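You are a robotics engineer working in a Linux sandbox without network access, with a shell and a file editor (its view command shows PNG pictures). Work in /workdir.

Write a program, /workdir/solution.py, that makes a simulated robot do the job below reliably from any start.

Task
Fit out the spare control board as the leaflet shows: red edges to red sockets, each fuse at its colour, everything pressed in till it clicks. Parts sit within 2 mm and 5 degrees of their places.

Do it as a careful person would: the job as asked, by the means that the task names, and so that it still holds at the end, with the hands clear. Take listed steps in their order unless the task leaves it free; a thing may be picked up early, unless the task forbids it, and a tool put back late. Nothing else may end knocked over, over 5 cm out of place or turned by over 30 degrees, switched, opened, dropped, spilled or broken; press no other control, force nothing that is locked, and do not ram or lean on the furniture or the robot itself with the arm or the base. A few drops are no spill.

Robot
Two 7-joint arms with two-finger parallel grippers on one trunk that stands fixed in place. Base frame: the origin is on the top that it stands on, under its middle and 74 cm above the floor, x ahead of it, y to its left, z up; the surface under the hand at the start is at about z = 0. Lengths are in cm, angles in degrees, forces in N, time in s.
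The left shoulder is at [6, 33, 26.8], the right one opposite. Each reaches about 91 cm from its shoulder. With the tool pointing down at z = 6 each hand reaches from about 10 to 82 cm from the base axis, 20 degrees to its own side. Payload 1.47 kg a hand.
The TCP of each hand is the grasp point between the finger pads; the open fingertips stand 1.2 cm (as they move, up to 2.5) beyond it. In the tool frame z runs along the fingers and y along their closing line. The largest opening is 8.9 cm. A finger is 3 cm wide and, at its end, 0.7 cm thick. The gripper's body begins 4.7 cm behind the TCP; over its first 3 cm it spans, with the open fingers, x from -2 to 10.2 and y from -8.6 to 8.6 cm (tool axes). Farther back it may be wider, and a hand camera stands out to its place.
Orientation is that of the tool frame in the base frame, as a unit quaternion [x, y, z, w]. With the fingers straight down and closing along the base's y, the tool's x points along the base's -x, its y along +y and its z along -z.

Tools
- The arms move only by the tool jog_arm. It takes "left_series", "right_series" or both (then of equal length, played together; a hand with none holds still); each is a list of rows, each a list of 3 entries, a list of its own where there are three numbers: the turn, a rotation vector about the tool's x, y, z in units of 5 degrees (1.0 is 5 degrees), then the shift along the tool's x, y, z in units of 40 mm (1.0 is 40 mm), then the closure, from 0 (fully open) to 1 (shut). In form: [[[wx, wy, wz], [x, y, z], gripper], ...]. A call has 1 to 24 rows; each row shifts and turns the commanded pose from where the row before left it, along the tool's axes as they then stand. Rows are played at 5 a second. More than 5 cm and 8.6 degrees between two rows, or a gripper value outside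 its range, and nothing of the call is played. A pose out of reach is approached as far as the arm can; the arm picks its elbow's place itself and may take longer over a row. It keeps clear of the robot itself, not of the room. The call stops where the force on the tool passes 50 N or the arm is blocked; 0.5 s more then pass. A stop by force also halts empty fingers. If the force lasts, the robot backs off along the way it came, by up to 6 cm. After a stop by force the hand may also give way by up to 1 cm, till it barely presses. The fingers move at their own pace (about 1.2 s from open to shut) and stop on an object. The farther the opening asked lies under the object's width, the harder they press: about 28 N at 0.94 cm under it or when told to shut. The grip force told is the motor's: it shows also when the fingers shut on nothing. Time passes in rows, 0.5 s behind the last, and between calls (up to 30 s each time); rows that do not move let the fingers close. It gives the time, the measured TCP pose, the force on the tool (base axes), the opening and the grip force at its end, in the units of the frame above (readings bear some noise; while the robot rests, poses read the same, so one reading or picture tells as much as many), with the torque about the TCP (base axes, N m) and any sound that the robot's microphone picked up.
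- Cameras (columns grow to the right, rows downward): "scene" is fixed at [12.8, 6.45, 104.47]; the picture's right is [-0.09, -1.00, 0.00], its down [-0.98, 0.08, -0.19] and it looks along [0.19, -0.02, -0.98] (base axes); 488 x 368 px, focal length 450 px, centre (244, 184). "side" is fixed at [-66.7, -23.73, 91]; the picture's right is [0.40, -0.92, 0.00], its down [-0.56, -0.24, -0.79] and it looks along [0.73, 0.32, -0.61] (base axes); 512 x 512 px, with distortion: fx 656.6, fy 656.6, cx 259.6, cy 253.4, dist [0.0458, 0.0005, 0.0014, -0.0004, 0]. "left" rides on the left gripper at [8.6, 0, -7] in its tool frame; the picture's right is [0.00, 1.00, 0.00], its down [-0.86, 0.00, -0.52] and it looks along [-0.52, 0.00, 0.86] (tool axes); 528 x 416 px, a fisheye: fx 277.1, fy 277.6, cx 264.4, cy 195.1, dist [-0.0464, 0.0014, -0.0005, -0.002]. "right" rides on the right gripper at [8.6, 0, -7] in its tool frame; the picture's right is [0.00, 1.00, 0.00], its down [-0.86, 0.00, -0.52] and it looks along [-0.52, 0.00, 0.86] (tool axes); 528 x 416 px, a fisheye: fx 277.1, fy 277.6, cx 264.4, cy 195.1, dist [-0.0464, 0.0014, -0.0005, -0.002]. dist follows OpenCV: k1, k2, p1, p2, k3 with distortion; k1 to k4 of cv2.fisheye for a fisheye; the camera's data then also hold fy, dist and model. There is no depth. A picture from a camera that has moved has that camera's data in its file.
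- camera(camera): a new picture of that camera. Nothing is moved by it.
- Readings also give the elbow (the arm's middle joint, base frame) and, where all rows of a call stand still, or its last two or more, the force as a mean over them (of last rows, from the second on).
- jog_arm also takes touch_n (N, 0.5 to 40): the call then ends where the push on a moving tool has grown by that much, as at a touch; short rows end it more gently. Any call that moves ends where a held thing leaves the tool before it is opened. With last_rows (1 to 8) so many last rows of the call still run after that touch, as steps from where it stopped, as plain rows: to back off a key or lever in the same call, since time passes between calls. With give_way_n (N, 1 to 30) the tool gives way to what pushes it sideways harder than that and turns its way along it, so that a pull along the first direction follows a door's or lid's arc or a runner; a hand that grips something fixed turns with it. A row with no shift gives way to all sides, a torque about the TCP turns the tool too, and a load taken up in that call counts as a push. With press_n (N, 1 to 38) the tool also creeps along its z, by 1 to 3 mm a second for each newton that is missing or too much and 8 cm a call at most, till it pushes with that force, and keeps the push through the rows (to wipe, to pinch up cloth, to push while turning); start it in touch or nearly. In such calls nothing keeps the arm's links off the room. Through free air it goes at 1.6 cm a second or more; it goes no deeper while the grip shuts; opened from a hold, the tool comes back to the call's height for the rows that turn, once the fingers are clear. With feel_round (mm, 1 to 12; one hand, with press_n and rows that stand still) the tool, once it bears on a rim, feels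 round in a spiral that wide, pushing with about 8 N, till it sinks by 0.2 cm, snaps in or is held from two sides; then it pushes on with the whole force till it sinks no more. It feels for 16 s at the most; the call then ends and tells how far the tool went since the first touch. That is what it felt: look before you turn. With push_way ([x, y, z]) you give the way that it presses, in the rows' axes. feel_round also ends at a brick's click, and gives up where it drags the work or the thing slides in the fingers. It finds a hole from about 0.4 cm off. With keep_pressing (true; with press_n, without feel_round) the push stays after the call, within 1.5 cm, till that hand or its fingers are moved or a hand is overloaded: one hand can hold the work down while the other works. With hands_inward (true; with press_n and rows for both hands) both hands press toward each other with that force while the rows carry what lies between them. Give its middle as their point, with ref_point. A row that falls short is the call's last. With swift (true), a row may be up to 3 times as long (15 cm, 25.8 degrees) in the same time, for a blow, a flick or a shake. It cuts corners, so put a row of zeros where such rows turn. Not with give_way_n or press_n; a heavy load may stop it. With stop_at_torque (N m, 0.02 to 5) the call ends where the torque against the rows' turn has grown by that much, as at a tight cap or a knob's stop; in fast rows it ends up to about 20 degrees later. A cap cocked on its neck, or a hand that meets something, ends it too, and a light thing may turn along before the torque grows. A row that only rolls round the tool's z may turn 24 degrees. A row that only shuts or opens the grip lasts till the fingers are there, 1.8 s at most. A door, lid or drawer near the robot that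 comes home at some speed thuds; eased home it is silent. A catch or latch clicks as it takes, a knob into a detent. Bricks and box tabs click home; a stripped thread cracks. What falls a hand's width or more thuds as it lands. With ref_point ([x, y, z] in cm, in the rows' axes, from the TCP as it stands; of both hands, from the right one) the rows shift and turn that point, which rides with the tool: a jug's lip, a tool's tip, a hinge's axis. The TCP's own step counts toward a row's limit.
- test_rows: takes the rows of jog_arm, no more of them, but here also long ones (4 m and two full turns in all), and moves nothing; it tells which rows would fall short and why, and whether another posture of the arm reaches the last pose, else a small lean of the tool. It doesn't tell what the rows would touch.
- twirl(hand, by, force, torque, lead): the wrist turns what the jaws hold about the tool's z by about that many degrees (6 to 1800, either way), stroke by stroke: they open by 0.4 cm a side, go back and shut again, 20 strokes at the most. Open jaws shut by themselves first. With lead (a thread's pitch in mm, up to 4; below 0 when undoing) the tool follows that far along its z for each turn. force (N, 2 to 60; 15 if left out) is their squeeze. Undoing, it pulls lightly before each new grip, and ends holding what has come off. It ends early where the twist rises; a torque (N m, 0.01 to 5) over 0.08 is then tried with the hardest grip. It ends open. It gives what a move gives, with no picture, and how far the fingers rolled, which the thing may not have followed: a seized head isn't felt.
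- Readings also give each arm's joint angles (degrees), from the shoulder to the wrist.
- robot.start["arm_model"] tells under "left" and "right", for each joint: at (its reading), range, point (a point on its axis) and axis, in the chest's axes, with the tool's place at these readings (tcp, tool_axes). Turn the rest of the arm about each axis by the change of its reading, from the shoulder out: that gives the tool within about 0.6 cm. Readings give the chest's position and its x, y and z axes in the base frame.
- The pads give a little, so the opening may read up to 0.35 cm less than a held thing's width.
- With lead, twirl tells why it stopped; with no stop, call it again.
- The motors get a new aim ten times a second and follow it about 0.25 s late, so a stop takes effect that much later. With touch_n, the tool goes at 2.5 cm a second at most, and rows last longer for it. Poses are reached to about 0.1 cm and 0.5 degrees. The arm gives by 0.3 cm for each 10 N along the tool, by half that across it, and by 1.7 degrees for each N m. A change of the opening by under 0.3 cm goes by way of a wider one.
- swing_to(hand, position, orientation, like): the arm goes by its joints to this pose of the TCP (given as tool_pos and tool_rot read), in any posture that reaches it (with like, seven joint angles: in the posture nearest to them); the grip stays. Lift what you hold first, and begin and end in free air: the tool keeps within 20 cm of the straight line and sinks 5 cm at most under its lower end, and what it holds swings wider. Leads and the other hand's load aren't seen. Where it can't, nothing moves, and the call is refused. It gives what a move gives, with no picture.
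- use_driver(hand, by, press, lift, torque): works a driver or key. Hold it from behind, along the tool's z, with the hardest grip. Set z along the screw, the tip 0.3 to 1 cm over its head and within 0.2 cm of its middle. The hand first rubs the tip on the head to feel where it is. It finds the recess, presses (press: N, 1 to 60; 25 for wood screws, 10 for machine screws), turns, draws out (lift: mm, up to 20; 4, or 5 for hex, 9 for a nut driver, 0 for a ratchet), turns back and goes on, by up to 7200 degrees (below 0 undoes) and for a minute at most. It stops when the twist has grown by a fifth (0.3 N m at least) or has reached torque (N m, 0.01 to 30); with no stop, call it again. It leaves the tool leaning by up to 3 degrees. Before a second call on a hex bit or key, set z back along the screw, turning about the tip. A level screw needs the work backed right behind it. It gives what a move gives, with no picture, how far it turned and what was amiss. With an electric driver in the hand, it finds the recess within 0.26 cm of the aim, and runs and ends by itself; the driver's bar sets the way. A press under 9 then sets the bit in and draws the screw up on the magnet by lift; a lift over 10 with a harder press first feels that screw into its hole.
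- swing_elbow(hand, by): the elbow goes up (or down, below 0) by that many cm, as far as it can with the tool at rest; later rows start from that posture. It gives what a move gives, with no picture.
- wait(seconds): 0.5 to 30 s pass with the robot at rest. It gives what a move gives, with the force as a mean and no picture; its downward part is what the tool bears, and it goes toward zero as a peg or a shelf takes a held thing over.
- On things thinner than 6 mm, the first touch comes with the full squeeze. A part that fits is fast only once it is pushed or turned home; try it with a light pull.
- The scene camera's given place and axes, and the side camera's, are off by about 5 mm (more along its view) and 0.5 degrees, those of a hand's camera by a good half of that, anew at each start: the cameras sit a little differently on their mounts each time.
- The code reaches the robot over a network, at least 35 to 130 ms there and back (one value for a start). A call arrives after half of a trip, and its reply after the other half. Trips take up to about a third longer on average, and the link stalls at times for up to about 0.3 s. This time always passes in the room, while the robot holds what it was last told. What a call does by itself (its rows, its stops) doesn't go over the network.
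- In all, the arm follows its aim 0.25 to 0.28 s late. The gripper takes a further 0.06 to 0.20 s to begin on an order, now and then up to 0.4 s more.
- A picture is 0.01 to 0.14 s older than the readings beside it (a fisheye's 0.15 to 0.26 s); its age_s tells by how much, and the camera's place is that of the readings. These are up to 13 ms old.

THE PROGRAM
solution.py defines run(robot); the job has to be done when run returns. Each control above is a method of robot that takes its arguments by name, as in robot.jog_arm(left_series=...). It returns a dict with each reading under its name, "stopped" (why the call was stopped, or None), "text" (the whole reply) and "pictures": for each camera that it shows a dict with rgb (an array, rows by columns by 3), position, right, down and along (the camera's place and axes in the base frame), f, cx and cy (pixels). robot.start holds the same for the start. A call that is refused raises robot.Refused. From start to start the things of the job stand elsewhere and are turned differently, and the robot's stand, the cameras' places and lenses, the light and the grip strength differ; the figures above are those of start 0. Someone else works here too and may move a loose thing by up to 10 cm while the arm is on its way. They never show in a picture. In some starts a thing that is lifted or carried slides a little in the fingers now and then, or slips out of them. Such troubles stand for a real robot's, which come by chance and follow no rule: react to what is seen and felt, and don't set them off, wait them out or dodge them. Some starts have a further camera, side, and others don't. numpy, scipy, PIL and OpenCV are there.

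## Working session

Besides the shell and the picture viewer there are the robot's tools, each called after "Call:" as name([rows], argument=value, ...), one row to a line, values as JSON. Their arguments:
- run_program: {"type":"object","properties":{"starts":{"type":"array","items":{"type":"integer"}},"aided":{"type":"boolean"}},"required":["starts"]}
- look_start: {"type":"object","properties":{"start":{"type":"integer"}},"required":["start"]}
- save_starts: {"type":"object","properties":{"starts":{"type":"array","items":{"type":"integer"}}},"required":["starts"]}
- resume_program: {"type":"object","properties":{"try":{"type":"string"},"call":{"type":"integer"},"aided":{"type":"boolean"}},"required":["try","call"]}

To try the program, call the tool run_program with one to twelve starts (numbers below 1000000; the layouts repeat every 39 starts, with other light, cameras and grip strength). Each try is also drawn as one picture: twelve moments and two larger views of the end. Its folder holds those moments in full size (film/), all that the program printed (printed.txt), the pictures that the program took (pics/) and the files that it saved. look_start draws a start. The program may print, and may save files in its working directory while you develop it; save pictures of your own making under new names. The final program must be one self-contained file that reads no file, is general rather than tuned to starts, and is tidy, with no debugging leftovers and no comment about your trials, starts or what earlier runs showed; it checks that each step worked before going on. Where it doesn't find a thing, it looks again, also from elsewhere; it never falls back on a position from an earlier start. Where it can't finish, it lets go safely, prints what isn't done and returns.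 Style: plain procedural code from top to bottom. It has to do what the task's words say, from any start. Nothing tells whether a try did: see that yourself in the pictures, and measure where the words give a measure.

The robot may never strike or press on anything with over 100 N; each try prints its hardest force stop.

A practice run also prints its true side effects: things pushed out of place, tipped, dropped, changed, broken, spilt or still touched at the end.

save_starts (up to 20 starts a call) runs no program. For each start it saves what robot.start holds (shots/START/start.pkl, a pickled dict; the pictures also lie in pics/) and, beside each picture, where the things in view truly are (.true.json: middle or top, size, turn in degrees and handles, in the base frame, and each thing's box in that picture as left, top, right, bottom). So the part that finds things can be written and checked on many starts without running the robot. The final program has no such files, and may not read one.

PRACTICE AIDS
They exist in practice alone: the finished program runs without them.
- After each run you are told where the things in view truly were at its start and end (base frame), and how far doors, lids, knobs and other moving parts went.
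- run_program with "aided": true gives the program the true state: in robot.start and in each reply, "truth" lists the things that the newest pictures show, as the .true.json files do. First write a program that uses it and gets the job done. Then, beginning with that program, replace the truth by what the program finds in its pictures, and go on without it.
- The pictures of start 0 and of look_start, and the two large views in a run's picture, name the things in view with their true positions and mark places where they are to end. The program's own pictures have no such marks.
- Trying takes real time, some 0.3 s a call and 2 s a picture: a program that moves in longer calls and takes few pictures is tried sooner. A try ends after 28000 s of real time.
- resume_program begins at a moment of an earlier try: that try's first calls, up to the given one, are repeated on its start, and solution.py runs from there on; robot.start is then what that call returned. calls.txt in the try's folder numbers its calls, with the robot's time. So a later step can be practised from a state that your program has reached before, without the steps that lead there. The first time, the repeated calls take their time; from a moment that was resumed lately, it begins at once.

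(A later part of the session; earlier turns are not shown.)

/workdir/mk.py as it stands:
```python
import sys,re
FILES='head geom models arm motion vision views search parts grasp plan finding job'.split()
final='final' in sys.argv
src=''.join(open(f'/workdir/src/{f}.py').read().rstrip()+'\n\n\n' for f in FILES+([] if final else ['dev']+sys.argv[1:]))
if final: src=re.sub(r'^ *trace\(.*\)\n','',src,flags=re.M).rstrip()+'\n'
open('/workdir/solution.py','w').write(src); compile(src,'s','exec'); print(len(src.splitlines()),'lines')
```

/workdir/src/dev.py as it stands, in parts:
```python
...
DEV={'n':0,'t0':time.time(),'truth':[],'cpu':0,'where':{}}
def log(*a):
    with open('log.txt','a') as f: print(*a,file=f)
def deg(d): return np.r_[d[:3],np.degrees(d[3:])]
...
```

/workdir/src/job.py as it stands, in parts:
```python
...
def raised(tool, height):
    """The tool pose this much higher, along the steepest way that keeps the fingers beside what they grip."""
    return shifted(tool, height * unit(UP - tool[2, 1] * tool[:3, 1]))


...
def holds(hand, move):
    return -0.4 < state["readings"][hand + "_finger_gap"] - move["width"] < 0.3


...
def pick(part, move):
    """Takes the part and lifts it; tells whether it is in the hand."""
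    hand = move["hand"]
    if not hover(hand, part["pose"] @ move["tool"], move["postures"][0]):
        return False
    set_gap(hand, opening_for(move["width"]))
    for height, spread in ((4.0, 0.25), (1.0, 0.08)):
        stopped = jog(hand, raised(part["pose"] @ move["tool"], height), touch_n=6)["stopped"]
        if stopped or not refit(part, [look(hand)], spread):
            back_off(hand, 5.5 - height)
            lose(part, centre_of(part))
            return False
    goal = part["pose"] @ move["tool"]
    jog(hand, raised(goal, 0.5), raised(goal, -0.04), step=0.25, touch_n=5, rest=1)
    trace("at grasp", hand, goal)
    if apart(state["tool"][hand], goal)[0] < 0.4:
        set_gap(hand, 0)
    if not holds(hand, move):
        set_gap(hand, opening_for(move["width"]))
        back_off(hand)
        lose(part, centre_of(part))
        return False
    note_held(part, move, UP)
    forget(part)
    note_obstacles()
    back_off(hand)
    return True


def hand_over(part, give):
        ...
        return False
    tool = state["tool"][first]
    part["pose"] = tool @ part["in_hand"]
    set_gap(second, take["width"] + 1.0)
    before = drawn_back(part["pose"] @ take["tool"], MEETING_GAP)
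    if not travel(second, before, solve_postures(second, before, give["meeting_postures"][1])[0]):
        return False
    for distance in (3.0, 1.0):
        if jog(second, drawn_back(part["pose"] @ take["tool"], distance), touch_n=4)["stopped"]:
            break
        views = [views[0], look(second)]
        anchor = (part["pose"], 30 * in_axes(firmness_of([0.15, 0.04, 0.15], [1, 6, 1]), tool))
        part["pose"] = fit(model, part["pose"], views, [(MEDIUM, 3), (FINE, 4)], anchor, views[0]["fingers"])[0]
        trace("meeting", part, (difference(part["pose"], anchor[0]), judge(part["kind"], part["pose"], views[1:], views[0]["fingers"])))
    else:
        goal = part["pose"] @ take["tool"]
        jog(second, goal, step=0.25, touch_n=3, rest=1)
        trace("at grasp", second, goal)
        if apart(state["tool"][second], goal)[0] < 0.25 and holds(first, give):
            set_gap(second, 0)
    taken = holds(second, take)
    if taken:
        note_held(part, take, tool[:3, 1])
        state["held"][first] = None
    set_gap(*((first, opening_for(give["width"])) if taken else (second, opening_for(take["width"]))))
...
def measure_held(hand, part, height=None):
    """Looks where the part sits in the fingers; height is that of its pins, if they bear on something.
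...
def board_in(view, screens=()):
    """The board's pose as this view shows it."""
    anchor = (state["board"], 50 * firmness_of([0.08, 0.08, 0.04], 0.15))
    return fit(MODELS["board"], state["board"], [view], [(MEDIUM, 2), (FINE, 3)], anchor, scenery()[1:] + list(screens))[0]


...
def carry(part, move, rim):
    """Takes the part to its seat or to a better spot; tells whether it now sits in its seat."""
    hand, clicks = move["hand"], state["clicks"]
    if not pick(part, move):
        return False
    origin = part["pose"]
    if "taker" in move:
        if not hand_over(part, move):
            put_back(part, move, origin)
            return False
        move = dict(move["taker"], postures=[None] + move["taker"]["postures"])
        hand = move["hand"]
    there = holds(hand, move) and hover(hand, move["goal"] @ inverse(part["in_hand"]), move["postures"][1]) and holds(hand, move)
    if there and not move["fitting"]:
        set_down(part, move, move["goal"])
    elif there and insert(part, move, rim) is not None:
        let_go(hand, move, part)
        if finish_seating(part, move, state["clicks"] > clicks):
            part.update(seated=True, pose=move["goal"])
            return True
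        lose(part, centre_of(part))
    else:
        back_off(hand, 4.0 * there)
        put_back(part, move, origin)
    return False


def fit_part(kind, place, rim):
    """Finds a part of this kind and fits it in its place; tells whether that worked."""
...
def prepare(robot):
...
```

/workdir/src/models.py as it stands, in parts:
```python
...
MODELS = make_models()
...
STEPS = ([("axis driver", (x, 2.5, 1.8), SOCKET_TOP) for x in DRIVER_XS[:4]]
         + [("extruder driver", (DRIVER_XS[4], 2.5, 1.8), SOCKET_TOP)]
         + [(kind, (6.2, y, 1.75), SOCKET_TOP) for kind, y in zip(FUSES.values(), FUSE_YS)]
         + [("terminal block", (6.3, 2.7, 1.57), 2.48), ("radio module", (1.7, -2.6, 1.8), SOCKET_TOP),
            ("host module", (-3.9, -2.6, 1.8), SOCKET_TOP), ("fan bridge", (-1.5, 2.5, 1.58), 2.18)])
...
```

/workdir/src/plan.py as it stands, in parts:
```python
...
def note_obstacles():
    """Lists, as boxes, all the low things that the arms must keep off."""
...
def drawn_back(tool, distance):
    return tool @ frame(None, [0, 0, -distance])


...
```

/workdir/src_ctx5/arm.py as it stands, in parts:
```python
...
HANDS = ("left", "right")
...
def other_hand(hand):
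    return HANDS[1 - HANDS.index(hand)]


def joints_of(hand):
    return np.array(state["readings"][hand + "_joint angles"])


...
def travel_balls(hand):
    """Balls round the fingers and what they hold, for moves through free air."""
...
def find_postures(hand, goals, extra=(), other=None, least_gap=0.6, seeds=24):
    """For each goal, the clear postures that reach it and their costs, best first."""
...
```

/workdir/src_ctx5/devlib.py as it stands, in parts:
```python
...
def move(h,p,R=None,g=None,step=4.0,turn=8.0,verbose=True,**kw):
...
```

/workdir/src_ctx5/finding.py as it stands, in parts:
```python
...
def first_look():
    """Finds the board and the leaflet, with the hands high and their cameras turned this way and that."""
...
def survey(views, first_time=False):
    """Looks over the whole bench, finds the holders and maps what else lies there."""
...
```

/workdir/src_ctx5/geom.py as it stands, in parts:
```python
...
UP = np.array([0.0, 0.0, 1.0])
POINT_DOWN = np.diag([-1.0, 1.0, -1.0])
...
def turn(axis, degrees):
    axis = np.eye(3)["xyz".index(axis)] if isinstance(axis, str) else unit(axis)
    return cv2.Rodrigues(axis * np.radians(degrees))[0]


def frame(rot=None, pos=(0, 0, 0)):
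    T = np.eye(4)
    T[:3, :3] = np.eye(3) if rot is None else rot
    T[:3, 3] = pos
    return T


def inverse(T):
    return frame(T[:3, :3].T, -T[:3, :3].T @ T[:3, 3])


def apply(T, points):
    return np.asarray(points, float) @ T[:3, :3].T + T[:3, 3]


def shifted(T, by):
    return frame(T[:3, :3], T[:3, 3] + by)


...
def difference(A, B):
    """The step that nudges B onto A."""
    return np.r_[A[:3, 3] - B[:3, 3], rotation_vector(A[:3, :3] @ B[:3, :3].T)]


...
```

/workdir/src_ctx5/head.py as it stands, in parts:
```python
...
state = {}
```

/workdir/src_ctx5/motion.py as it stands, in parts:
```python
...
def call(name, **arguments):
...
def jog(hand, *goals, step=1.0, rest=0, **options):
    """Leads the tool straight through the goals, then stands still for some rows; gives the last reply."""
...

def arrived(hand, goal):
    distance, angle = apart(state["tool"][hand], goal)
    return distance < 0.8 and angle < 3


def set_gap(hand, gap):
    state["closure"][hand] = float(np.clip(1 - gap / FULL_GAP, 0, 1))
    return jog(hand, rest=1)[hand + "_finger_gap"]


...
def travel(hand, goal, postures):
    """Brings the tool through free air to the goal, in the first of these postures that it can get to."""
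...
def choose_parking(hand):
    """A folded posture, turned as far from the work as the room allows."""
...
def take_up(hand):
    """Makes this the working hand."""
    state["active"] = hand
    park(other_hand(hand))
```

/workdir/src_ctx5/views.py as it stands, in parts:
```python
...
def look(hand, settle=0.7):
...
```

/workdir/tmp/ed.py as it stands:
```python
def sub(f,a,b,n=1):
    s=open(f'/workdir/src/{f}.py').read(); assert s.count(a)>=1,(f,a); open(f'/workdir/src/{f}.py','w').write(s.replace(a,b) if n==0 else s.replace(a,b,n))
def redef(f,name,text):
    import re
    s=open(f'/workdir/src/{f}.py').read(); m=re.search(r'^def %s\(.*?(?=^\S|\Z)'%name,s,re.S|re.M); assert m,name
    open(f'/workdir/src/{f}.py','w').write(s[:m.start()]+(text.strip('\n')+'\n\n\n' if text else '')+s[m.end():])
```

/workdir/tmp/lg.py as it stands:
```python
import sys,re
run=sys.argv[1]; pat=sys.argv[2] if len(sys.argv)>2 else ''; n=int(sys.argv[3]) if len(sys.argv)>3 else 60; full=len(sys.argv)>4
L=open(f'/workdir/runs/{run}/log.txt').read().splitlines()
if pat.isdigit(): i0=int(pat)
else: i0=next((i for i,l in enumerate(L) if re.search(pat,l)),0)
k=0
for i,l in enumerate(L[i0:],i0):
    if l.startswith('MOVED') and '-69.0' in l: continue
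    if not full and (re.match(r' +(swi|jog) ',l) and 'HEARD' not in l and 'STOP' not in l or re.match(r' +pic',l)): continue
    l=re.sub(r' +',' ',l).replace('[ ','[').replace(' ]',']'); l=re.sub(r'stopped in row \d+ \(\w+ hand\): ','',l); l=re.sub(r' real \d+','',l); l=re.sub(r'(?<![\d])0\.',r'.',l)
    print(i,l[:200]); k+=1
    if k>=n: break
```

View /workdir/tmp/a.png

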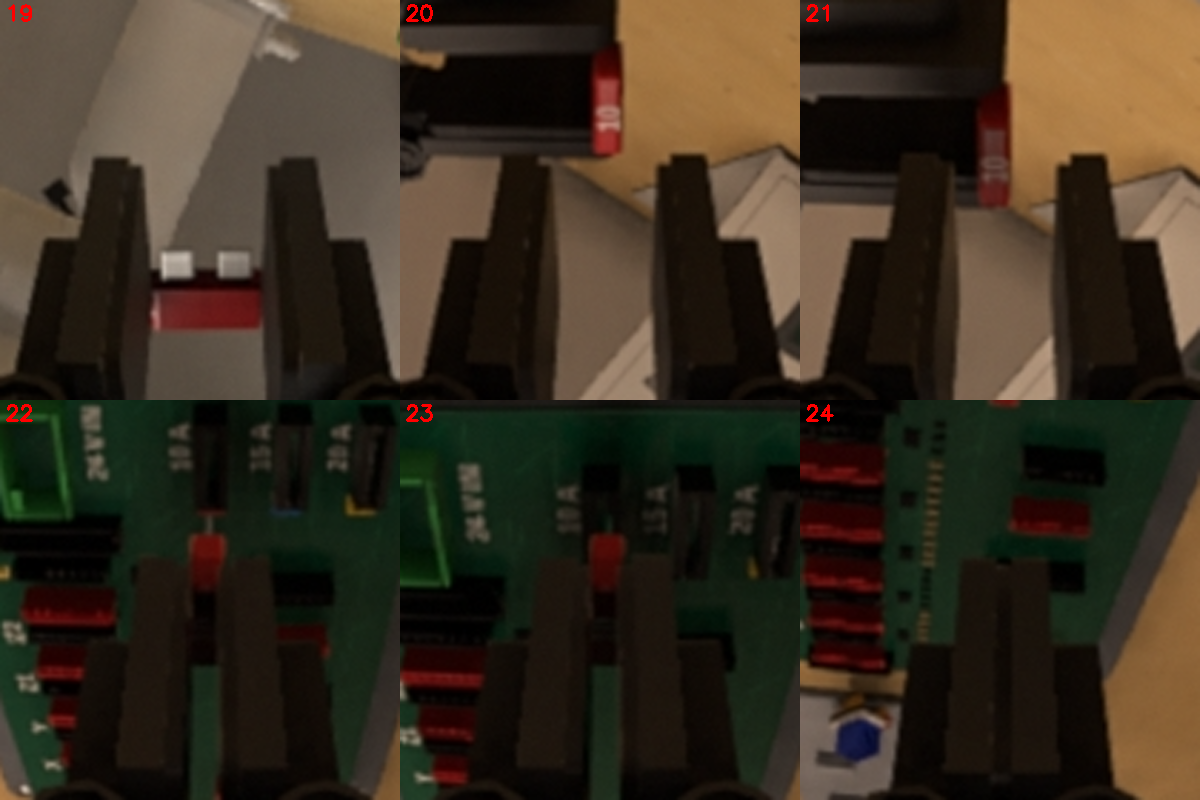

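```bash
cd /workdir && python tmp/lg.py 015_start7 96 3 f | cut -c1-150;  python tmp/lg.py 015_start7 205 200 | grep -v "identify\|refit\|meeting" | cut -c1-150 | head -50;  python tmp/lg.py 015_start2 PLAN 200 | grep -v "identify\|refit\|meeting" | cut -c1-150 | head -22
```

```text
96  over seat: tool off [-.08 -.07 .89 -.08 -.59 -.17] board seen [. -.06 .05 .03 .01 -.01]
97  jog l t 137.7 [6.66 -.82 5.79] lean 6 gap .53 F [.0, -.5, 3.5]
98  pushed tool off [.13 -.05 -.15 -.26 -.2 .24]
215  at grasp tool off [-.15 .02 -.11 -.02 -.07 .21]
223  held change [-.04 .01 .01 .06 1.48 .1] slid .05 sh .27 fi .17 hue .95 lead .00 g 6 bad
231  held change [-.02 .02 . .16 .83 .15] slid .03 sh .24 fi .26 hue .95 lead .00 g 4 bad
232  jog l t 273.6 [7.27 -.96 5.96] lean 14 gap .51 F [.4, .1, .9] STOP touch
235 RESULT red fuse False
243 PLAN blue fuse [33.22 -.49 .22] up [-. 1. -.] [err [.01 -. -.06] tilt 90] HAND right cost 5.80 grip 0,0 tip [. -.1 -.51] lean 0 | left cost 2.27 g
256  at grasp tool off [. .16 -.08 -.15 -.33 -.31]
262  held change [-.08 .02 -. -.19 -.01 -.12] slid .05 sh .87 fi .82 hue .94 lead .00 g 358 GOOD
275  at grasp tool off [.11 -.04 .1 -.02 .25 .12]
284  held change [. .02 .01 .16 2.69 .2] slid .02 sh .70 fi .32 hue .95 lead .00 g 88 GOOD
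285  over seat: tool off [-.18 .03 2.68 -.05 -2.76 -.12] board seen [-.01 -.04 .05 .07 .02 -.06]
290  held change [. .01 .01 -.07 1.21 .22] slid .00 sh .73 fi .29 hue .95 lead .00 g 98 GOOD
291  over seat: tool off [-.19 -.16 .94 .22 -1.41 -.29] board seen [-.01 -.07 .04 .08 .03 -.04]
296  held change [. .01 .03 -.05 .52 .15] slid .00 sh .74 fi .34 hue .95 lead .00 g 85 GOOD
297  over seat: tool off [-.03 -.03 .98 -.45 -.34 -.43] board seen [.01 -.05 .06 .08 .02 -.03]
298  jog l t 357.2 [5.41 -2.19 6.17] lean 10 gap .52 F [-1.0, .4, 1.1] STOP touch
299  pushed tool off [.21 .19 .2 .42 .06 -.]
310 SEATED? blue fuse [6.3 -2.4 2.85] up [.06 -.01 1.] [err [.02 .01 -.03] tilt 3] side .10 height .19 angle 3.8 sh .75 fi .39 hue .95 lead .00 g 282 
317  jog r t 384.8 [6.24 -2.38 5.93] lean 0 gap .0 F [-.1, 1.1, 1.1] STOP touch HEARD snap
323 SEATED? blue fuse [6.15 -2.38 2.7] up [-.01 -.01 1.] [err [.04 .06 .12] tilt 0] side .05 height .04 angle 2.2 sh .76 fi .50 hue .95 lead .00 g 227
324 RESULT blue fuse True
332 PLAN yellow fuse [13.23 9.12 .45] up [. -.97 -.23] [err [-.04 .01 -.02] tilt 105] HAND left cost 6.89 grip 0,0 tip [. .04 -.6] lean 7 | right cost
348  at grasp tool off [.05 .08 -.01 -.03 .24 .52]
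349  jog l t 424.4 [13.97 8.47 3.3] lean 7 gap .0 F [-.5, .1, 1.1] STOP the held thing left the tool
354 MOVED module holder ([30.5, .2, .7], -88.0) ([30.7, -.2, .7], -89.0)
398 PLAN yellow fuse [13.81 9.77 .19] up [-.01 -1. -.01] [err [.01 .04 -.08] tilt 90] FIT right cost 8.15 grip 0,0 tip [. -.9 .71] lean 41 -> -49 to [
412  at grasp tool off [-.07 -.02 -.16 -.17 -.24 -.01]
420  held change [-.02 -.01 -.01 .15 3.63 -.12] slid .00 sh .88 fi .83 hue .94 lead .00 g 248 GOOD
421  over seat: tool off [.05 .16 3.11 -3.56 -.21 -.02] board seen [.12 .08 .01 -.02 -. .02]
424  held change [-.01 .03 -. .17 3.09 -.14] slid .01 sh .93 fi .87 hue .94 lead .00 g 482 GOOD
425  over seat: tool off [-.22 .15 1.04 -3.07 -.15 -.23] board seen [.11 .06 .01 -.06 .19 .03]
428  held change [. .01 . .13 .93 -.08] slid .01 sh .93 fi .86 hue .94 lead .00 g 560 GOOD
429  over seat: tool off [-. -.04 1. -1.27 -.21 .13] board seen [.13 .06 -.01 -.03 .15 -.]
430  jog r t 513.0 [6.24 -6.91 4.32] lean 56 gap 1.86 F [1.0, 1.1, 1.0] STOP touch
431  pushed tool off [.05 -.1 .58 -.5 .43 .34]
433  held change [-.07 -. .05 .06 1.65 .] slid .01 sh .94 fi .88 hue .95 lead .00 g 494 GOOD
437  held change [.01 .01 . -.22 -5.67 .21] slid .02 sh .95 fi .82 hue .94 lead .00 g 970 GOOD
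438  over seat: tool off [-.05 -.1 .67 5.16 .47 -.17] board seen [.12 .03 .01 -.03 .21 .06]
440  pushed tool off [-. -.03 .2 .97 .1 -.32]
449 SEATED? yellow fuse [6.15 -4.01 2.91] up [-.01 .03 1.] [err [.01 .06 .03] tilt 1] side .05 height .25 angle 2.1 sh .91 fi .71 hue .95 lead .00 g 4
454  jog r t 541.6 [6.07 -3.91 5.87] lean 0 gap .02 F [-.9, -6.7, 17.8] HEARD snap
460 SEATED? yellow fuse [6.09 -4.02 2.65] up [.02 .02 1.] [err [-. .02 .07] tilt 1] side .11 height -.01 angle 1.5 sh .80 fi .62 hue .95 lead .00 g 17
461 RESULT yellow fuse True
47 PLAN red fuse [19.59 9.82 .26] up [.01 -1. .01] [err [.06 -.02 -.02] tilt 90] HAND right cost 5.97 grip 0,0 tip [. .02 -.58] lean -3 | left cost 1.
57  at grasp tool off [.01 -.17 .01 .24 -.03 -.03]
60  swi r t 89.5 [-2.67 8.07 9.07] lean 26 gap .0 F [-.2, .0, .2] dq 39 STOP stopped (right hand): the held thing left the tool
76 PLAN red fuse [-.47 9.93 .25] up [-.01 1. .01] [err [.06 -.05 -.03] tilt 90] down right cost 14.64 grip 0,0 tip [. -.06 1.8] lean -1 -> 0 to [18.96
86  at grasp tool off [-.09 .06 -. .11 .36 .09]
93  held change [.02 -.08 . .03 -1.26 .22] slid .03 sh .77 fi .54 hue .94 lead .00 g 158 GOOD
94  jog r t 135.0 [20.29 -24.96 2.78] lean 2 gap 1.89 F [-.3, .3, .9] STOP touch
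97 PLAN red fuse [19.57 -24.36 .37] up [. 1. -.] [err [-.13 .22 -1.27] tilt 90] HAND right cost 5.48 grip 0,0 tip [. -.12 -.49] lean 0 | left cost 1.5
107  at grasp tool off [.03 -.08 .08 .24 -.09 -.04]
110 REFUSED [52.13 -3.3 27.47 142.34 -39.38 9.25 3.72] it found no way there; nothing moved
115  held change [-.09 -.09 -. .18 1.61 .19] slid .05 sh .80 fi .77 hue .94 lead .00 g 148 GOOD
116  jog r t 160.9 [18.49 -23.48 2.78] lean 0 gap 1.89 F [.4, -.4, .0] STOP touch
119 RESULT red fuse False
127 PLAN blue fuse [28.74 9.61 .25] up [-.01 -1. .01] [err [-.07 -.03 -.04] tilt 90] HAND left cost 10.15 grip 0,0 tip [. -.3 -.82] lean 1 | right cos
148 PLAN blue fuse [34.89 13.98 .15] up [-. -1. -.03] [err [-.05 -.06 -.13] tilt 90] HAND left cost 6.14 grip 0,0 tip [. .06 -.49] lean -3 | right cos
159  at grasp tool off [.11 -.03 -.05 .09 -.44 .11]
165  held change [-.01 .03 .01 -.32 2.18 -1.13] slid .04 sh .89 fi .78 hue .08 lead .00 g 708 bad
175  at grasp tool off [.16 .12 -.11 -.08 -.47 -.19]
185  held change [-. -.01 .01 -.14 -1.22 -.1] slid .04 sh .19 fi -.16 hue .63 lead .00 g 5 bad
188 Traceback (most recent call last):
189  File "solution.py", line 2314, in run
190  try: _run(Wrapped())
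```

Call:
run_program(starts=[7])

```text
start 7: the program ran to its end; ended at 533 s after 387 calls; force stops 0; side effects: none; picture: runs/016_start7/film.png
truly, at the start (base frame, cm): axis driver middle [19.4, 17.2, 1.1], turned -78.0 degrees; axis driver middle [29.9, 33.9, 1.7], turned -40.0 degrees; axis driver middle [26.9, 54.5, 1.1], turned 126.0 degrees; axis driver middle [23.3, 42.6, 1.7], turned -45.0 degrees; extruder driver middle [18.8, 42.8, 1.1], turned -53.0 degrees; blade fuse middle [45.7, -7.3, 0.3], turned 49.0 degrees; blade fuse middle [27.1, -12.1, 0.3], turned 26.0 degrees; blade fuse middle [36.7, 7.9, 0.5], turned 129.0 degrees; host module middle [13.8, -4.5, 1.0], turned 45.0 degrees; radio module middle [25.4, 3.1, 1.3], turned -78.0 degrees; terminal block middle [14.9, 3.3, 1.1], turned 15.0 degrees; fan bridge middle [40.0, 37.9, 2.0], turned 108.0 degrees; module holder middle [30.5, 0.2, 0.7], turned -88.0 degrees; leaflet middle [56.8, 23.8, 13.3], turned -90.0 degrees; driver holder middle [28.4, 42.3, 0.7], turned -88.0 degrees
truly, at the end (base frame, cm): axis driver middle [19.4, 17.2, 1.1], turned -78.0 degrees; axis driver middle [29.9, 33.9, 1.7], turned -40.0 degrees; axis driver middle [26.9, 54.5, 1.1], turned 126.0 degrees; axis driver middle [23.3, 42.6, 1.7], turned -45.0 degrees; extruder driver middle [18.8, 42.8, 1.1], turned -53.0 degrees; blade fuse middle [45.7, -7.3, 0.3], turned 49.0 degrees; blade fuse middle [27.1, -12.1, 0.3], turned 26.0 degrees; blade fuse middle [36.7, 7.9, 0.5], turned 129.0 degrees; host module middle [13.8, -4.5, 1.0], turned 45.0 degrees; radio module middle [25.4, 3.1, 1.3], turned -78.0 degrees; terminal block middle [14.9, 3.3, 1.1], turned 15.0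 degrees; fan bridge middle [40.0, 37.9, 2.0], turned 108.0 degrees; module holder middle [30.5, 0.2, 0.7], turned -88.0 degrees; leaflet middle [56.8, 23.8, 13.3], turned -90.0 degrees; driver holder middle [28.4, 42.3, 0.7], turned -88.0 degrees
```

```bash
cd /workdir && grep "^P " runs/016_start7/log.txt | sort -s -k3,4 | cut -c3-130
```

```text
l plain cyc 6 -18 -1 | -2 -3 11 | rest -3 0 12 | -2 5 -9 | -11 8 -7 | 17 0 5 | desc 0 3 12 | 6 -5 5
l plain cyc 1 12 -7 | 15 -9 6 | rest 15 -8 5 | -12 2 -10 | 2 -7 1 | 8 4 10 | desc 14 -1 -6 | -9 -7 0
l plain cyc -6 9 23 | 0 -5 -24 | rest 8 -4 -20 | -5 -2 10 | 9 1 -9 | -10 -2 -9 | desc 12 -3 12 | 3 -3 -1
l plain cyc 7 -7 14 | 11 6 -9 | rest 11 4 -10 | -6 0 3 | 6 1 6 | -13 -8 -9 | desc 6 6 -9 | -1 -2 2
l plain cyc -6 1 9 | 13 8 -1 | rest 13 7 -2 | -12 6 -1 | -5 -6 -6 | 13 -7 1 | desc 10 3 8 | -19 -5 -7
l plain cyc 14 1 15 | -8 -7 -3 | rest -6 -5 -3 | -2 3 -14 | 0 -1 -1 | 10 9 5 | desc -2 -14 -7 | -11 3 4
r plain cyc -9 9 -14 | 4 4 6 | rest 6 2 4 | -7 -13 11 | 4 15 -7 | 7 3 6 | desc -7 -4 9 | 0 0 -23
r plain cyc -19 7 0 | 10 4 -12 | rest 9 2 -9 | -4 -9 -9 | 1 6 -1 | 6 -2 15 | desc 4 -2 7 | -9 -8 -5
r plain cyc 11 3 -7 | -3 1 0 | rest -2 0 -2 | 8 2 7 | -2 -5 11 | 0 -5 -2 | desc -9 9 -10 | -12 -4 -8
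r plain cyc 11 -6 22 | 2 -3 -14 | rest 2 -1 -18 | -5 -4 1 | 3 12 -3 | -15 12 4 | desc 4 -14 -1 | -1 0 -3
l plain int 8 0 8 | -11 2 -1 | -6 -6 2 | 9 2 3 | -2 -1 4 | desc -2 3 -11 | -10 2 4
l plain int 4 4 4 | 2 -5 4 | -1 -3 2 | -1 -3 1 | -3 0 -9 | desc 6 -5 5 | 6 -2 -8
l plain int 9 1 12 | -6 0 1 | -4 -1 -11 | 5 3 2 | -10 4 2 | desc 9 -5 -5 | -2 0 13
l plain int 5 -3 -6 | 0 -1 4 | 0 -1 4 | 13 4 -8 | -8 -2 6 | desc 0 -8 4 | 3 -2 -8
l plain int -6 0 6 | 0 0 -3 | -2 0 -3 | 14 8 9 | 0 0 7 | desc -2 -2 -5 | -8 -5 -3
l plain int -7 -5 -1 | -3 2 -1 | 4 10 0 | -3 0 1 | -11 -9 -9 | desc 11 -4 -2 | 1 6 2
r plain int 20 9 0 | -3 -6 -3 | -1 3 0 | -2 3 0 | 9 5 9 | desc 0 -10 -8 | -2 2 3
r plain int 5 7 -5 | -5 5 4 | 3 -2 -7 | 2 -8 -3 | -2 4 0 | desc -1 -5 5 | -11 7 7
r plain int -6 -12 -5 | -3 6 1 | 9 0 2 | -2 -5 -9 | -7 5 2 | desc 10 3 6 | -8 -9 6
r plain int -3 3 -17 | -2 -8 6 | 3 8 3 | 2 -6 4 | 0 -6 -6 | desc 2 4 5 | -1 4 0
l touch cyc 5 -13 9 | -9 6 1 | rest -10 5 1 | -12 -17 8 | 6 2 -7 | 7 5 5 | desc 1 18 -3 | -6 -4 10
l touch cyc -16 13 7 | -4 -5 4 | rest -3 -6 2 | 2 -4 0 | 5 -12 12 | 3 8 -22 | desc -6 -7 15 | 13 10 -9
l touch cyc -4 -7 -3 | 18 13 -15 | rest 17 11 -16 | 3 -6 9 | -10 12 4 | 4 1 6 | desc 1 -1 8 | -6 -6 -6
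l touch cyc 2 -5 12 | 18 0 -11 | rest 17 -1 -12 | -10 7 14 | 0 8 -7 | -11 4 2 | desc 0 -17 -2 | 4 15 20
l touch cyc -1 -1 0 | 2 10 13 | rest 2 10 12 | -6 2 0 | 10 5 1 | -8 -7 -13 | desc -3 -3 2 | 6 -2 2
l touch cyc -16 12 5 | 6 -13 -6 | rest 5 -10 -3 | 3 -2 -8 | -2 4 -7 | -10 1 12 | desc -2 7 -7 | 12 -7 5
r touch cyc -17 -2 7 | -7 -12 8 | rest -7 -11 8 | -1 9 -10 | 1 -6 -5 | 1 3 2 | desc -6 -9 2 | 4 4 1
r touch cyc 2 15 11 | -1 -1 -2 | rest -2 0 -1 | 1 -15 3 | -5 5 -3 | -7 -7 9 | desc 2 10 -6 | 15 5 2
r touch cyc -6 -4 4 | 2 -2 -6 | rest 2 -2 -8 | 2 -2 -2 | 7 0 -2 | -3 6 8 | desc 3 0 0 | -9 -5 -2
r touch cyc 7 4 -3 | -12 2 2 | rest -10 4 -2 | 0 9 -1 | 6 -16 8 | 2 2 6 | desc 3 4 -5 | -15 -7 2
l touch int 10 15 -4 | -6 2 1 | 7 -2 -8 | -7 1 6 | -4 -2 6 | desc 11 -4 1 | -5 0 -1
l touch int 6 -3 6 | 5 -3 -3 | -8 2 -2 | 7 5 8 | 4 7 -7 | desc -6 -2 -13 | 3 -4 -5
l touch int 3 4 -8 | 1 3 3 | 1 2 3 | 1 5 -9 | 0 0 4 | desc 5 0 -8 | -13 -4 22
l touch int 13 -15 4 | -6 3 -5 | 6 -2 -5 | -4 3 5 | 8 -3 -5 | desc -9 3 4 | -9 3 -3
l touch int 2 1 7 | -1 5 -3 | -1 3 -3 | 1 4 -1 | -3 -6 -2 | desc 16 -3 -14 | 0 -12 5
l touch int -5 2 -8 | 2 -1 4 | 3 -2 3 | 3 -2 3 | -3 -12 3 | desc 10 13 1 | -19 0 -15
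r touch int 9 -2 10 | 6 -6 -2 | 4 5 0 | -6 6 11 | -4 0 -4 | desc -7 -11 6 | -5 5 -6
r touch int -7 4 -14 | -1 -6 13 | 9 12 1 | 1 0 -14 | 3 -5 10 | desc -10 -5 5 | 13 12 -3
r touch int 11 8 1 | 1 3 -2 | -7 -5 -1 | 11 6 -3 | 0 2 2 | desc 0 -2 9 | 4 2 -4
r touch int 1 3 -4 | -8 -2 -8 | 2 7 4 | -9 -2 -6 | 7 4 5 | desc -3 -3 0 | 5 2 19
```

```bash
cd /workdir && cat > src/x4.py <<'EOF'
def _run(robot):
    prepare(robot); views=first_look(); note_obstacles()
    state["parking"] = {hand: choose_parking(hand) for hand in HANDS}
    R=state['random']; h='left'; take_up(h)
    T=frame(turn('z',170)@POINT_DOWN,apply(state['board'],[0,0,22]))
    for yaw in range(0,360,30):
        T=frame(turn('z',yaw)@POINT_DOWN,apply(state['board'],[0,0,22]))
        q,c=find_postures(h,T,travel_balls(h),joints_of(other_hand(h)),1.5,16)[0]
        if len(q) and travel(h,T,q): break
    row=lambda x=0,y=0,z=0:[[0,0,0],[x/4,y/4,z/4],1.0]
    def go(rows,**k):
        a=state['tool'][h]; r=call('jog_arm',left_series=rows,**k); b=state['tool'][h]
        go.r=r; return apply(inverse(T),b[:3,3]),(b[:3,3]-a[:3,3])@T[:3,:3]
    S=lambda v:' '.join('%d'%round(x*100) for x in v)
    log('P updown',' | '.join(S(go([row(z=-.8),row(z=.8)])[0]) for i in range(14)))
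    log('P updown+rest',' | '.join(S(go([row(z=-.8),row(z=.8),row(),row()])[0]) for i in range(10)))
    log('P tiny',' | '.join(S(go([row(z=.02*(-1)**i)]*24)[1]) for i in range(8)))
    for s in (.02,.04,.07,.12,.2):
        log('P small',s,' | '.join(S(go([row(x=s*(1 if i<4 else -1))])[1]) for i in range(8)))
    log('P giveway',' | '.join(S(go([row(z=.5*(-1)**i)],give_way_n=30)[1]) for i in range(8)))
    for n,f in ((1,3),(2,3),(3,12)):
        o=[]
        for i in range(5):
            jog(h,T); jog(h,rest=3); t=state['readings']['clock']; o.append(S(go([row()]*n,press_n=f)[1])+' %.1fs'%(state['readings']['clock']-t))
        log('P press',n,f,' | '.join(o)); log('P',go.r['text'][:300])
    jog(h,T)
EOF
python mk.py x4
```

```text
2346 lines
```

Call:
run_program(starts=[7])

```text
start 7: the program ran to its end; ended at 170 s after 132 calls; force stops 0; side effects: none; picture: runs/017_start7/film.png
truly, at the start (base frame, cm): axis driver middle [19.4, 17.2, 1.1], turned -78.0 degrees; axis driver middle [29.9, 33.9, 1.7], turned -40.0 degrees; axis driver middle [26.9, 54.5, 1.1], turned 126.0 degrees; axis driver middle [23.3, 42.6, 1.7], turned -45.0 degrees; extruder driver middle [18.8, 42.8, 1.1], turned -53.0 degrees; blade fuse middle [45.7, -7.3, 0.3], turned 49.0 degrees; blade fuse middle [27.1, -12.1, 0.3], turned 26.0 degrees; blade fuse middle [36.7, 7.9, 0.5], turned 129.0 degrees; host module middle [13.8, -4.5, 1.0], turned 45.0 degrees; radio module middle [25.4, 3.1, 1.3], turned -78.0 degrees; terminal block middle [14.9, 3.3, 1.1], turned 15.0 degrees; fan bridge middle [40.0, 37.9, 2.0], turned 108.0 degrees; module holder middle [30.5, 0.2, 0.7], turned -88.0 degrees; leaflet middle [56.8, 23.8, 13.3], turned -90.0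 degrees; driver holder middle [28.4, 42.3, 0.7], turned -88.0 degrees
truly, at the end (base frame, cm): axis driver middle [19.4, 17.2, 1.1], turned -78.0 degrees; axis driver middle [29.9, 33.9, 1.7], turned -40.0 degrees; axis driver middle [26.9, 54.5, 1.1], turned 126.0 degrees; axis driver middle [23.3, 42.6, 1.7], turned -45.0 degrees; extruder driver middle [18.8, 42.8, 1.1], turned -53.0 degrees; blade fuse middle [45.7, -7.3, 0.3], turned 49.0 degrees; blade fuse middle [27.1, -12.1, 0.3], turned 26.0 degrees; blade fuse middle [36.7, 7.9, 0.5], turned 129.0 degrees; host module middle [13.8, -4.5, 1.0], turned 45.0 degrees; radio module middle [25.4, 3.1, 1.3], turned -78.0 degrees; terminal block middle [14.9, 3.3, 1.1], turned 15.0 degrees; fan bridge middle [40.0, 37.9, 2.0], turned 108.0 degrees; driver holder middle [28.4, 42.3, 0.7], turned -88.0 degrees; module holder middle [30.5, 0.2, 0.7], turned -88.0 degrees; leaflet middle [56.8, 23.8, 13.3], turned -90.0 degrees; guide wheel middle [28.5, -45.0, 0.5], turned -90.0 degrees
```

```bash
cd /workdir && grep "^P " runs/017_start7/log.txt | cut -c3-260
```

```text
updown 3 -9 0 | 0 -2 2 | 9 3 9 | 9 -5 13 | 7 -7 -7 | 11 -16 -12 | -2 -3 -1 | 2 -7 11 | 2 15 -5 | -4 2 -10 | 2 -2 -1 | 0 7 3 | 5 -1 -6 | -7 5 1
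updown+rest 6 4 2 | 15 -2 -8 | 9 -3 -2 | 10 8 -3 | 6 6 -1 | 3 17 0 | 4 0 -7 | 2 -2 -12 | 18 -4 3 | 15 1 0
tiny -17 -5 51 | 3 1 -58 | -1 9 64 | -6 3 -49 | 2 -16 35 | 4 6 -50 | -1 -1 50 | 2 -1 -39
small 0.02 0 0 0 | 11 -4 1 | 1 13 0 | -2 -13 1 | -11 3 0 | 3 11 1 | -14 -8 -10 | 7 13 14
small 0.04 8 -5 -15 | 0 0 2 | 10 -4 0 | 10 0 1 | -11 4 2 | -13 -9 0 | 2 -1 10 | 0 0 0
small 0.07 10 -3 -11 | 9 -1 1 | 12 7 0 | 0 0 1 | -11 5 -1 | 1 0 0 | -8 3 2 | -11 2 1
small 0.12 10 -4 -12 | 11 -4 3 | 10 -2 11 | 8 -2 2 | -9 3 -2 | -10 4 -8 | -12 2 2 | -16 -5 -12
small 0.2 21 -9 0 | 23 5 13 | 26 0 -1 | 13 -1 -1 | -21 7 2 | -8 -9 9 | -20 5 -7 | -22 -3 1
giveway -4 -2 47 | 4 1 -51 | -6 -2 51 | 5 2 -51 | -3 -2 54 | 5 3 -54 | -4 -1 52 | 3 0 -52
press 1 3 3 1 9 0.8s | 0 -2 11 0.8s | -2 0 9 0.7s | 2 -3 16 0.8s | 1 0 12 0.8s
clock: 137.5
press 2 3 -1 1 24 0.9s | -1 -1 24 1.1s | -2 -1 25 1.0s | 3 1 27 0.9s | -1 -3 22 1.0s
clock: 152.4
press 3 12 5 0 147 1.2s | 0 -3 151 1.2s | -4 -2 157 1.2s | -2 9 148 1.2s | 2 0 150 1.2s
clock: 169.0
```

```bash
cd /workdir && cat > src/x4.py <<'EOF'
def _run(robot):
    prepare(robot); views=first_look(); note_obstacles()
    state["parking"] = {hand: choose_parking(hand) for hand in HANDS}
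    R=state['random']; state['low boxes'].append((state['board']@frame(None,[0,0,2]),np.array([55,36,2])))
    def err(h,G): return np.kron(np.eye(2),G[:3,:3].T)@deg(difference(state['tool'][h],G))
    def E(h,G): e=err(h,G); return ' '.join('%d'%round(x*100) for x in e[:3])+' a%.1f'%np.linalg.norm(e[3:])
    for h in HANDS:
        take_up(h)
        for i in range(4):
            T=frame(turn('z',R.uniform(0,360))@POINT_DOWN,apply(state['board'],[R.uniform(-8,8),R.uniform(-5,5),16]))
            q,c=find_postures(h,T,travel_balls(h),joints_of(other_hand(h)),1.5,16)[0]
            if not len(q) or not travel(h,T,q): continue
            G=shifted(T,-5*UP); up=lambda z:shifted(G,z*UP)
            for name,opt in (('g30',{'give_way_n':30}),('g8t',{'give_way_n':8,'touch_n':12})):
                o=[]
                jog(h,shifted(T,np.r_[R.normal(0,.3,2),0])); t=state['readings']['clock']
                for z in (2.2,1.3,.9,.9,.9): jog(h,up(z),**opt); o.append(E(h,up(z)))
                jog(h,up(.5),step=.1,**opt); o.append('desc '+E(h,up(.5))); jog(h,up(0),step=.1,**opt); o.append(E(h,up(0)))
                jog(h,rest=1); o.append('rest '+E(h,up(0))); set_gap(h,2.0+(name=='g30')); o.append(E(h,up(0)))
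                log('P',h[0],name,' | '.join(o),'%.0fs'%(state['readings']['clock']-t))
            jog(h,T)
EOF
python mk.py x4
```

```text
2341 lines
```

Call:
run_program(starts=[7])

```text
start 7: the program ran to its end; ended at 232 s after 186 calls; force stops 0; side effects: none; picture: runs/018_start7/film.png
truly, at the start (base frame, cm): axis driver middle [19.4, 17.2, 1.1], turned -78.0 degrees; axis driver middle [29.9, 33.9, 1.7], turned -40.0 degrees; axis driver middle [26.9, 54.5, 1.1], turned 126.0 degrees; axis driver middle [23.3, 42.6, 1.7], turned -45.0 degrees; extruder driver middle [18.8, 42.8, 1.1], turned -53.0 degrees; blade fuse middle [45.7, -7.3, 0.3], turned 49.0 degrees; blade fuse middle [27.1, -12.1, 0.3], turned 26.0 degrees; blade fuse middle [36.7, 7.9, 0.5], turned 129.0 degrees; host module middle [13.8, -4.5, 1.0], turned 45.0 degrees; radio module middle [25.4, 3.1, 1.3], turned -78.0 degrees; terminal block middle [14.9, 3.3, 1.1], turned 15.0 degrees; fan bridge middle [40.0, 37.9, 2.0], turned 108.0 degrees; module holder middle [30.5, 0.2, 0.7], turned -88.0 degrees; leaflet middle [56.8, 23.8, 13.3], turned -90.0 degrees; driver holder middle [28.4, 42.3, 0.7], turned -88.0 degrees
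truly, at the end (base frame, cm): axis driver middle [19.4, 17.2, 1.1], turned -78.0 degrees; axis driver middle [29.9, 33.9, 1.7], turned -40.0 degrees; axis driver middle [26.9, 54.5, 1.1], turned 126.0 degrees; axis driver middle [23.3, 42.6, 1.7], turned -45.0 degrees; extruder driver middle [18.8, 42.8, 1.1], turned -53.0 degrees; blade fuse middle [45.7, -7.3, 0.3], turned 49.0 degrees; blade fuse middle [27.1, -12.1, 0.3], turned 26.0 degrees; blade fuse middle [36.7, 7.9, 0.5], turned 129.0 degrees; host module middle [13.8, -4.5, 1.0], turned 45.0 degrees; radio module middle [25.4, 3.1, 1.3], turned -78.0 degrees; terminal block middle [14.9, 3.3, 1.1], turned 15.0 degrees; fan bridge middle [40.0, 37.9, 2.0], turned 108.0 degrees; module holder middle [30.5, 0.2, 0.7], turned -88.0 degrees; driver holder middle [28.4, 42.3, 0.7], turned -88.0 degrees; leaflet middle [56.8, 23.8, 13.3], turned -90.0 degrees
```

```bash
cd /workdir && grep "^P \|Error\|Refused" runs/018_start7/log.txt | cut -c3-260
```

```text
l g30 2 -1 2 a0.1 | 1 0 3 a0.2 | -1 1 -4 a0.5 | 5 0 3 a0.3 | -6 4 -2 a0.4 | desc -7 -2 -1 a0.1 | 1 -4 0 a0.2 | rest 1 -3 -2 a0.1 | 1 -3 -2 a0.1 10s
l g8t -12 2 -3 a0.2 | 6 -6 8 a0.4 | -2 6 -4 a0.5 | 1 -4 -4 a0.4 | -3 1 6 a0.2 | desc 5 0 0 a0.2 | -1 1 -4 a0.2 | rest -1 2 -5 a0.2 | -1 2 -5 a0.5 10s
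l g30 -5 -3 9 a0.2 | 9 1 -1 a0.1 | -3 2 -10 a0.3 | 6 -4 2 a0.3 | -5 2 3 a0.3 | desc -4 3 3 a0.3 | 6 -4 -3 a0.2 | rest 7 -4 -4 a0.3 | 7 -4 -4 a0.3 9s
l g8t -8 1 8 a0.2 | 7 -3 -7 a0.2 | 4 8 -2 a0.1 | -10 -2 0 a0.7 | 0 -6 -1 a0.1 | desc 3 -1 5 a0.1 | -7 7 2 a0.2 | rest -4 7 -2 a0.1 | -4 7 -1 a0.5 10s
l g30 2 1 2 a0.3 | -3 -5 -7 a0.3 | -4 -1 8 a0.2 | 1 8 -5 a0.2 | 5 -4 -4 a0.6 | desc 1 -1 5 a0.5 | 1 2 3 a0.5 | rest 1 2 3 a0.3 | 1 2 3 a0.3 10s
l g8t -2 -1 1 a0.3 | -1 8 0 a0.2 | 1 -8 -2 a0.4 | 4 8 1 a0.3 | -14 -4 1 a0.4 | desc 7 6 6 a0.2 | 5 -2 -5 a0.3 | rest 6 -2 -6 a0.3 | 6 -2 -6 a0.3 10s
l g30 1 -4 -4 a0.1 | -1 -1 -5 a0.2 | 2 3 8 a0.4 | 0 -2 -7 a0.5 | -2 -1 5 a0.5 | desc -1 0 0 a0.2 | -5 2 -5 a0.3 | rest -5 2 -7 a0.3 | -6 1 -7 a0.4 10s
l g8t -4 -1 -6 a0.1 | 1 3 6 a0.1 | 0 -1 -4 a0.1 | 0 -2 -6 a0.0 | 0 1 7 a0.1 | desc 5 6 2 a0.4 | -2 -1 -3 a0.4 | rest -2 -1 -3 a0.4 | -2 -1 -3 a0.4 10s
r g30 4 1 -4 a0.2 | -2 -3 -2 a0.7 | 7 3 6 a0.3 | -5 -8 1 a0.3 | -2 0 2 a0.5 | desc 1 4 -4 a0.4 | 3 1 -8 a0.3 | rest 2 0 -8 a0.3 | 3 1 2 a0.3 10s
r g8t -3 -3 -3 a0.4 | -2 3 -3 a0.4 | 1 -1 -2 a0.4 | 1 -3 0 a0.3 | -2 4 0 a0.4 | desc -1 0 9 a0.3 | 2 -5 -6 a0.2 | rest 1 -5 -6 a0.2 | 3 -6 -6 a0.6 10s
r g30 1 8 8 a0.4 | 8 -1 -2 a0.2 | -8 0 -2 a0.2 | -3 4 0 a0.6 | 9 0 1 a0.2 | desc -5 -6 4 a0.2 | -2 0 1 a0.5 | rest -3 0 -2 a0.5 | -3 0 -1 a0.5 10s
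r g8t 1 -1 0 a0.1 | -2 -3 -4 a0.1 | 4 5 3 a0.2 | 0 1 -3 a0.1 | -2 0 8 a0.2 | desc -4 -1 -2 a0.5 | 2 3 -3 a0.2 | rest 3 2 -4 a0.2 | 3 2 -4 a0.2 10s
r g30 0 -3 0 a0.4 | -2 -6 -6 a0.1 | 3 2 -2 a0.1 | 2 4 12 a0.2 | -3 -4 1 a0.4 | desc -5 3 -5 a0.1 | 3 3 -1 a0.1 | rest 3 3 -4 a0.1 | 3 3 -4 a0.4 10s
r g8t 4 0 2 a0.1 | 1 1 0 a0.4 | -3 -3 -2 a0.1 | 2 5 -2 a0.1 | -4 -5 -3 a0.4 | desc 6 3 8 a0.4 | 2 -7 -3 a0.6 | rest 2 -7 -5 a0.5 | 2 -7 -5 a0.5 10s
r g30 -1 0 3 a0.2 | 5 -3 -1 a0.3 | -1 5 -3 a0.2 | 0 -7 1 a0.2 | 0 5 1 a0.4 | desc 0 -6 1 a0.3 | -5 5 -2 a0.3 | rest -5 5 -3 a0.3 | -3 7 9 a0.3 10s
r g8t 5 -1 7 a0.2 | 2 11 -7 a0.2 | -4 -7 3 a0.5 | 4 -2 2 a0.5 | -6 0 -1 a0.3 | desc 4 0 -8 a0.2 | -3 -2 2 a0.2 | rest -3 -2 1 a0.2 | -4 -1 1 a0.4 10s
```

```bash
cd /workdir && python tmp/lg.py 014_start7 'PLAN host' 42 f | grep -v "jog.*[0-9]\]$" | cut -c1-170
```

```text
698 PLAN host module [25.58 -13.82 1.03] up [-.01 .01 1.] [err [-.05 . .04] tilt 0] FIT right cost 1.84 grip 1,0 lean 5 -> 5 tip [. -.09 1.46] short .00 to [-3.9 -2.6 1.8
699  swi r t 856.7 [25.54 -13.83 9.35] lean 5 gap .01 F [-.7, .3, .6] dq 4
702  pic 140 right
703  refit host module [25.53 -13.84 1.05] up [.02 -. 1.] [err [-.07 .05 .06] tilt 0] moved [.01 .06 .02 .83 -1.58 -.53] sh .85 fi .49 hue .90 lead .51 g 734 GOOD
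705  pic 141 right
706  refit host module [25.49 -13.82 1.05] up [.01 . 1.] [err [-.06 .09 .06] tilt 0] moved [-. .04 . -.12 .72 -.28] sh .79 fi .21 hue .89 lead .41 g 583 GOOD
708  at grasp tool off [.08 -.17 .14 .42 .08 -.09]
711  swi r t 874.3 [-3.94 -2.37 11.38] lean 5 gap 3.39 F [-.6, -.4, .1] dq 3
713  pic 142 right
714  held change [.01 .02 -. -.09 .56 .03] slid .02 sh .58 fi .10 hue .86 lead .54 g 248 bad
715  over seat: tool off [.17 -.14 2.77 -.63 -.12 -.11] board seen [-. .06 -.01 .05 .05 -.04]
717  pic 143 right
718  held change [-.01 .02 -.01 .11 -.27 .45] slid .02 sh .63 fi .19 hue .86 lead .54 g 276 bad
719  over seat: tool off [.03 .13 .85 .4 .29 -.04] board seen [. .06 -. .04 .03 -.03]
720  jog r t 883.5 [-3.92 -2.33 6.28] lean 5 gap 3.39 F [.3, -.6, .6] STOP touch
721  pushed tool off [-.01 .08 .44 .13 -.66 -.13]
722  pic 144 right
723  held change [.13 .01 -.12 .38 1.32 .75] slid .02 sh .67 fi .24 hue .86 lead .63 g 344 GOOD
726  pic 145 right
727  held change [.01 -. -.01 .15 -.12 .08] slid .00 sh .63 fi .25 hue .86 lead .55 g 291 GOOD
728  over seat: tool off [-.16 -.14 1. .07 .08 .09] board seen [.03 .05 -.01 .05 .05 -.04]
729  jog r t 890.4 [-3.88 -2.23 6.41] lean 4 gap 3.39 F [-.4, .9, -.1] STOP touch
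730  pushed tool off [-.03 .1 .72 -.02 -.09 .07]
731  pic 146 right
732  held change [-.15 . .14 .06 -1.49 .09] slid .01 sh .67 fi .21 hue .86 lead .55 g 322 GOOD
735  pic 147 right
736  held change [.02 . -.03 -.05 -.1 -.] slid .02 sh .66 fi .23 hue .86 lead .48 g 304 GOOD
737  over seat: tool off [-.08 -.02 .93 .27 .1 -.01] board seen [.03 .05 -.02 .05 .05 -.03]
738  jog r t 897.5 [-3.83 -2.3 6.23] lean 5 gap 3.39 F [.9, .7, -.6] STOP touch
739  pushed tool off [.02 .04 .43 -.14 -.08 -.15]
```

```bash
cd /workdir && cat > tmp/e.py <<'EOF'
exec(open('/workdir/tmp/ed.py').read())
sub('motion','def arrived(','''def creep(hand, *goals, step=0.5, touch_n=6, rest=0):
    """A short, gentle move; with the tool set to give way it also ends closer to its goal."""
    return jog(hand, *goals, step=step, rest=rest, touch_n=touch_n, give_way_n=20)


def arrived(''')
sub('job','''        stopped = jog(hand, raised(part["pose"] @ move["tool"], height), touch_n=6)["stopped"]''','''        stopped = creep(hand, raised(part["pose"] @ move["tool"], height))["stopped"]''')
sub('job','''jog(hand, raised(goal, 0.5), raised(goal, -0.04), step=0.25, touch_n=5, rest=1)''','''creep(hand, raised(goal, 0.5), goal, step=0.25, touch_n=5)''')
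sub('job','''if jog(second, drawn_back(part["pose"] @ take["tool"], distance), touch_n=4)["stopped"]:''','''if creep(second, drawn_back(part["pose"] @ take["tool"], distance), touch_n=4)["stopped"]:''')
sub('job','jog(second, goal, step=0.25, touch_n=3, rest=1)','creep(second, goal, step=0.25, touch_n=3)')
sub('job','''        move = dict(move["taker"], postures=[None] + move["taker"]["postures"])
        hand = move["hand"]
''','''        move = dict(move["taker"], postures=2 * move["taker"]["postures"])
        hand = move["hand"]
''')
EOF
python tmp/e.py; cat > src/x3.py <<'EOF'
ATTEMPTS=4
def insert(part, move, rim):
    hand, seat = move["hand"], move["goal"]; B=state['board'][:3,:3]
    entry=rim-seat[2,3]; kind=part['kind']
    goal=seat@inverse(part['in_hand'])
    creep(hand,shifted(goal,(entry+2)*UP))
    offs=[(0,0),(.15,0),(-.15,0),(0,.15),(0,-.15),(.3,0),(-.3,0),(0,.3),(0,-.3),(0,0)]
    for mode,(dx,dy) in [('push',o) for o in offs[:5]]+[('feel',o) for o in offs]:
        if not holds(hand,move): return None
        creep(hand,shifted(goal,(entry+.4)*UP))
        view=look(hand) if 'fuse' in kind else measure_held(hand,part)
        if view is None: view=look(hand)
        seen=board_in(view,[(MODELS[kind],view['tool']@part['in_hand'])])
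        goal=seat@inverse(part['in_hand']); G=shifted(goal,B@[dx,dy,0]); c=state['clicks']
        E=lambda:' '.join('%d'%round(100*x) for x in (state['tool'][hand]-goal)[:3,3]@B)
        creep(hand,shifted(G,(entry+.12)*UP)); e0=E(); t=state['readings']['clock']
        if mode=='push': r=creep(hand,shifted(G,-.5*UP),step=.1,touch_n=17)
        else: r=jog(hand,rest=2,press_n=18,feel_round=3,push_way=(-state['tool'][hand][2,:3]).tolist())
        txt=[l for l in r['text'].splitlines() if not re.match(r'\w+( \w+)?: [\[\d-]',l)]
        log('T',kind[:6],mode,(dx,dy),'from',e0,'to',E(),'F',np.round(np.array(r[hand+'_wrist_force'])@B).astype(int),r.get('heard') or '','%.0fs'%(r['clock']-t),'seen',np.round(100*(seen-state['board'])[:3,3]@B).astype(int),str(r['stopped'])[-60:] if mode=='feel' else '',' '.join(txt)[-150:] if mode=='feel' else '')
        if (mode,dx,dy)==('feel',0,0) and DEV.get('last')==kind: return 0
        if mode=='feel': DEV['last']=kind
        r=jog(hand,shifted(state['tool'][hand],(1.0-(state['tool'][hand]-goal)[2,3])*UP),step=.15)
        if r.get('heard') or state['clicks']>c: log('T   up',r.get('heard'),r['stopped'])
def finish_seating(part,move,clicked): return True
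import re
def _run(robot):
    prepare(robot); views=first_look(); note_obstacles()
    state["parking"] = {hand: choose_parking(hand) for hand in HANDS}
    survey(views, first_time=True)
    x=round(robot.start['left_tool_pos'][0],1)
    log('START',x)
    todo=[STEPS[5],STEPS[8],STEPS[0],STEPS[10]] if x==43.6 else [STEPS[10],STEPS[9],STEPS[11],STEPS[6]]
    for step in todo:
        log('RESULT',step[0],fit_part(*step))
EOF
python mk.py x3
```

```text
2360 lines
```

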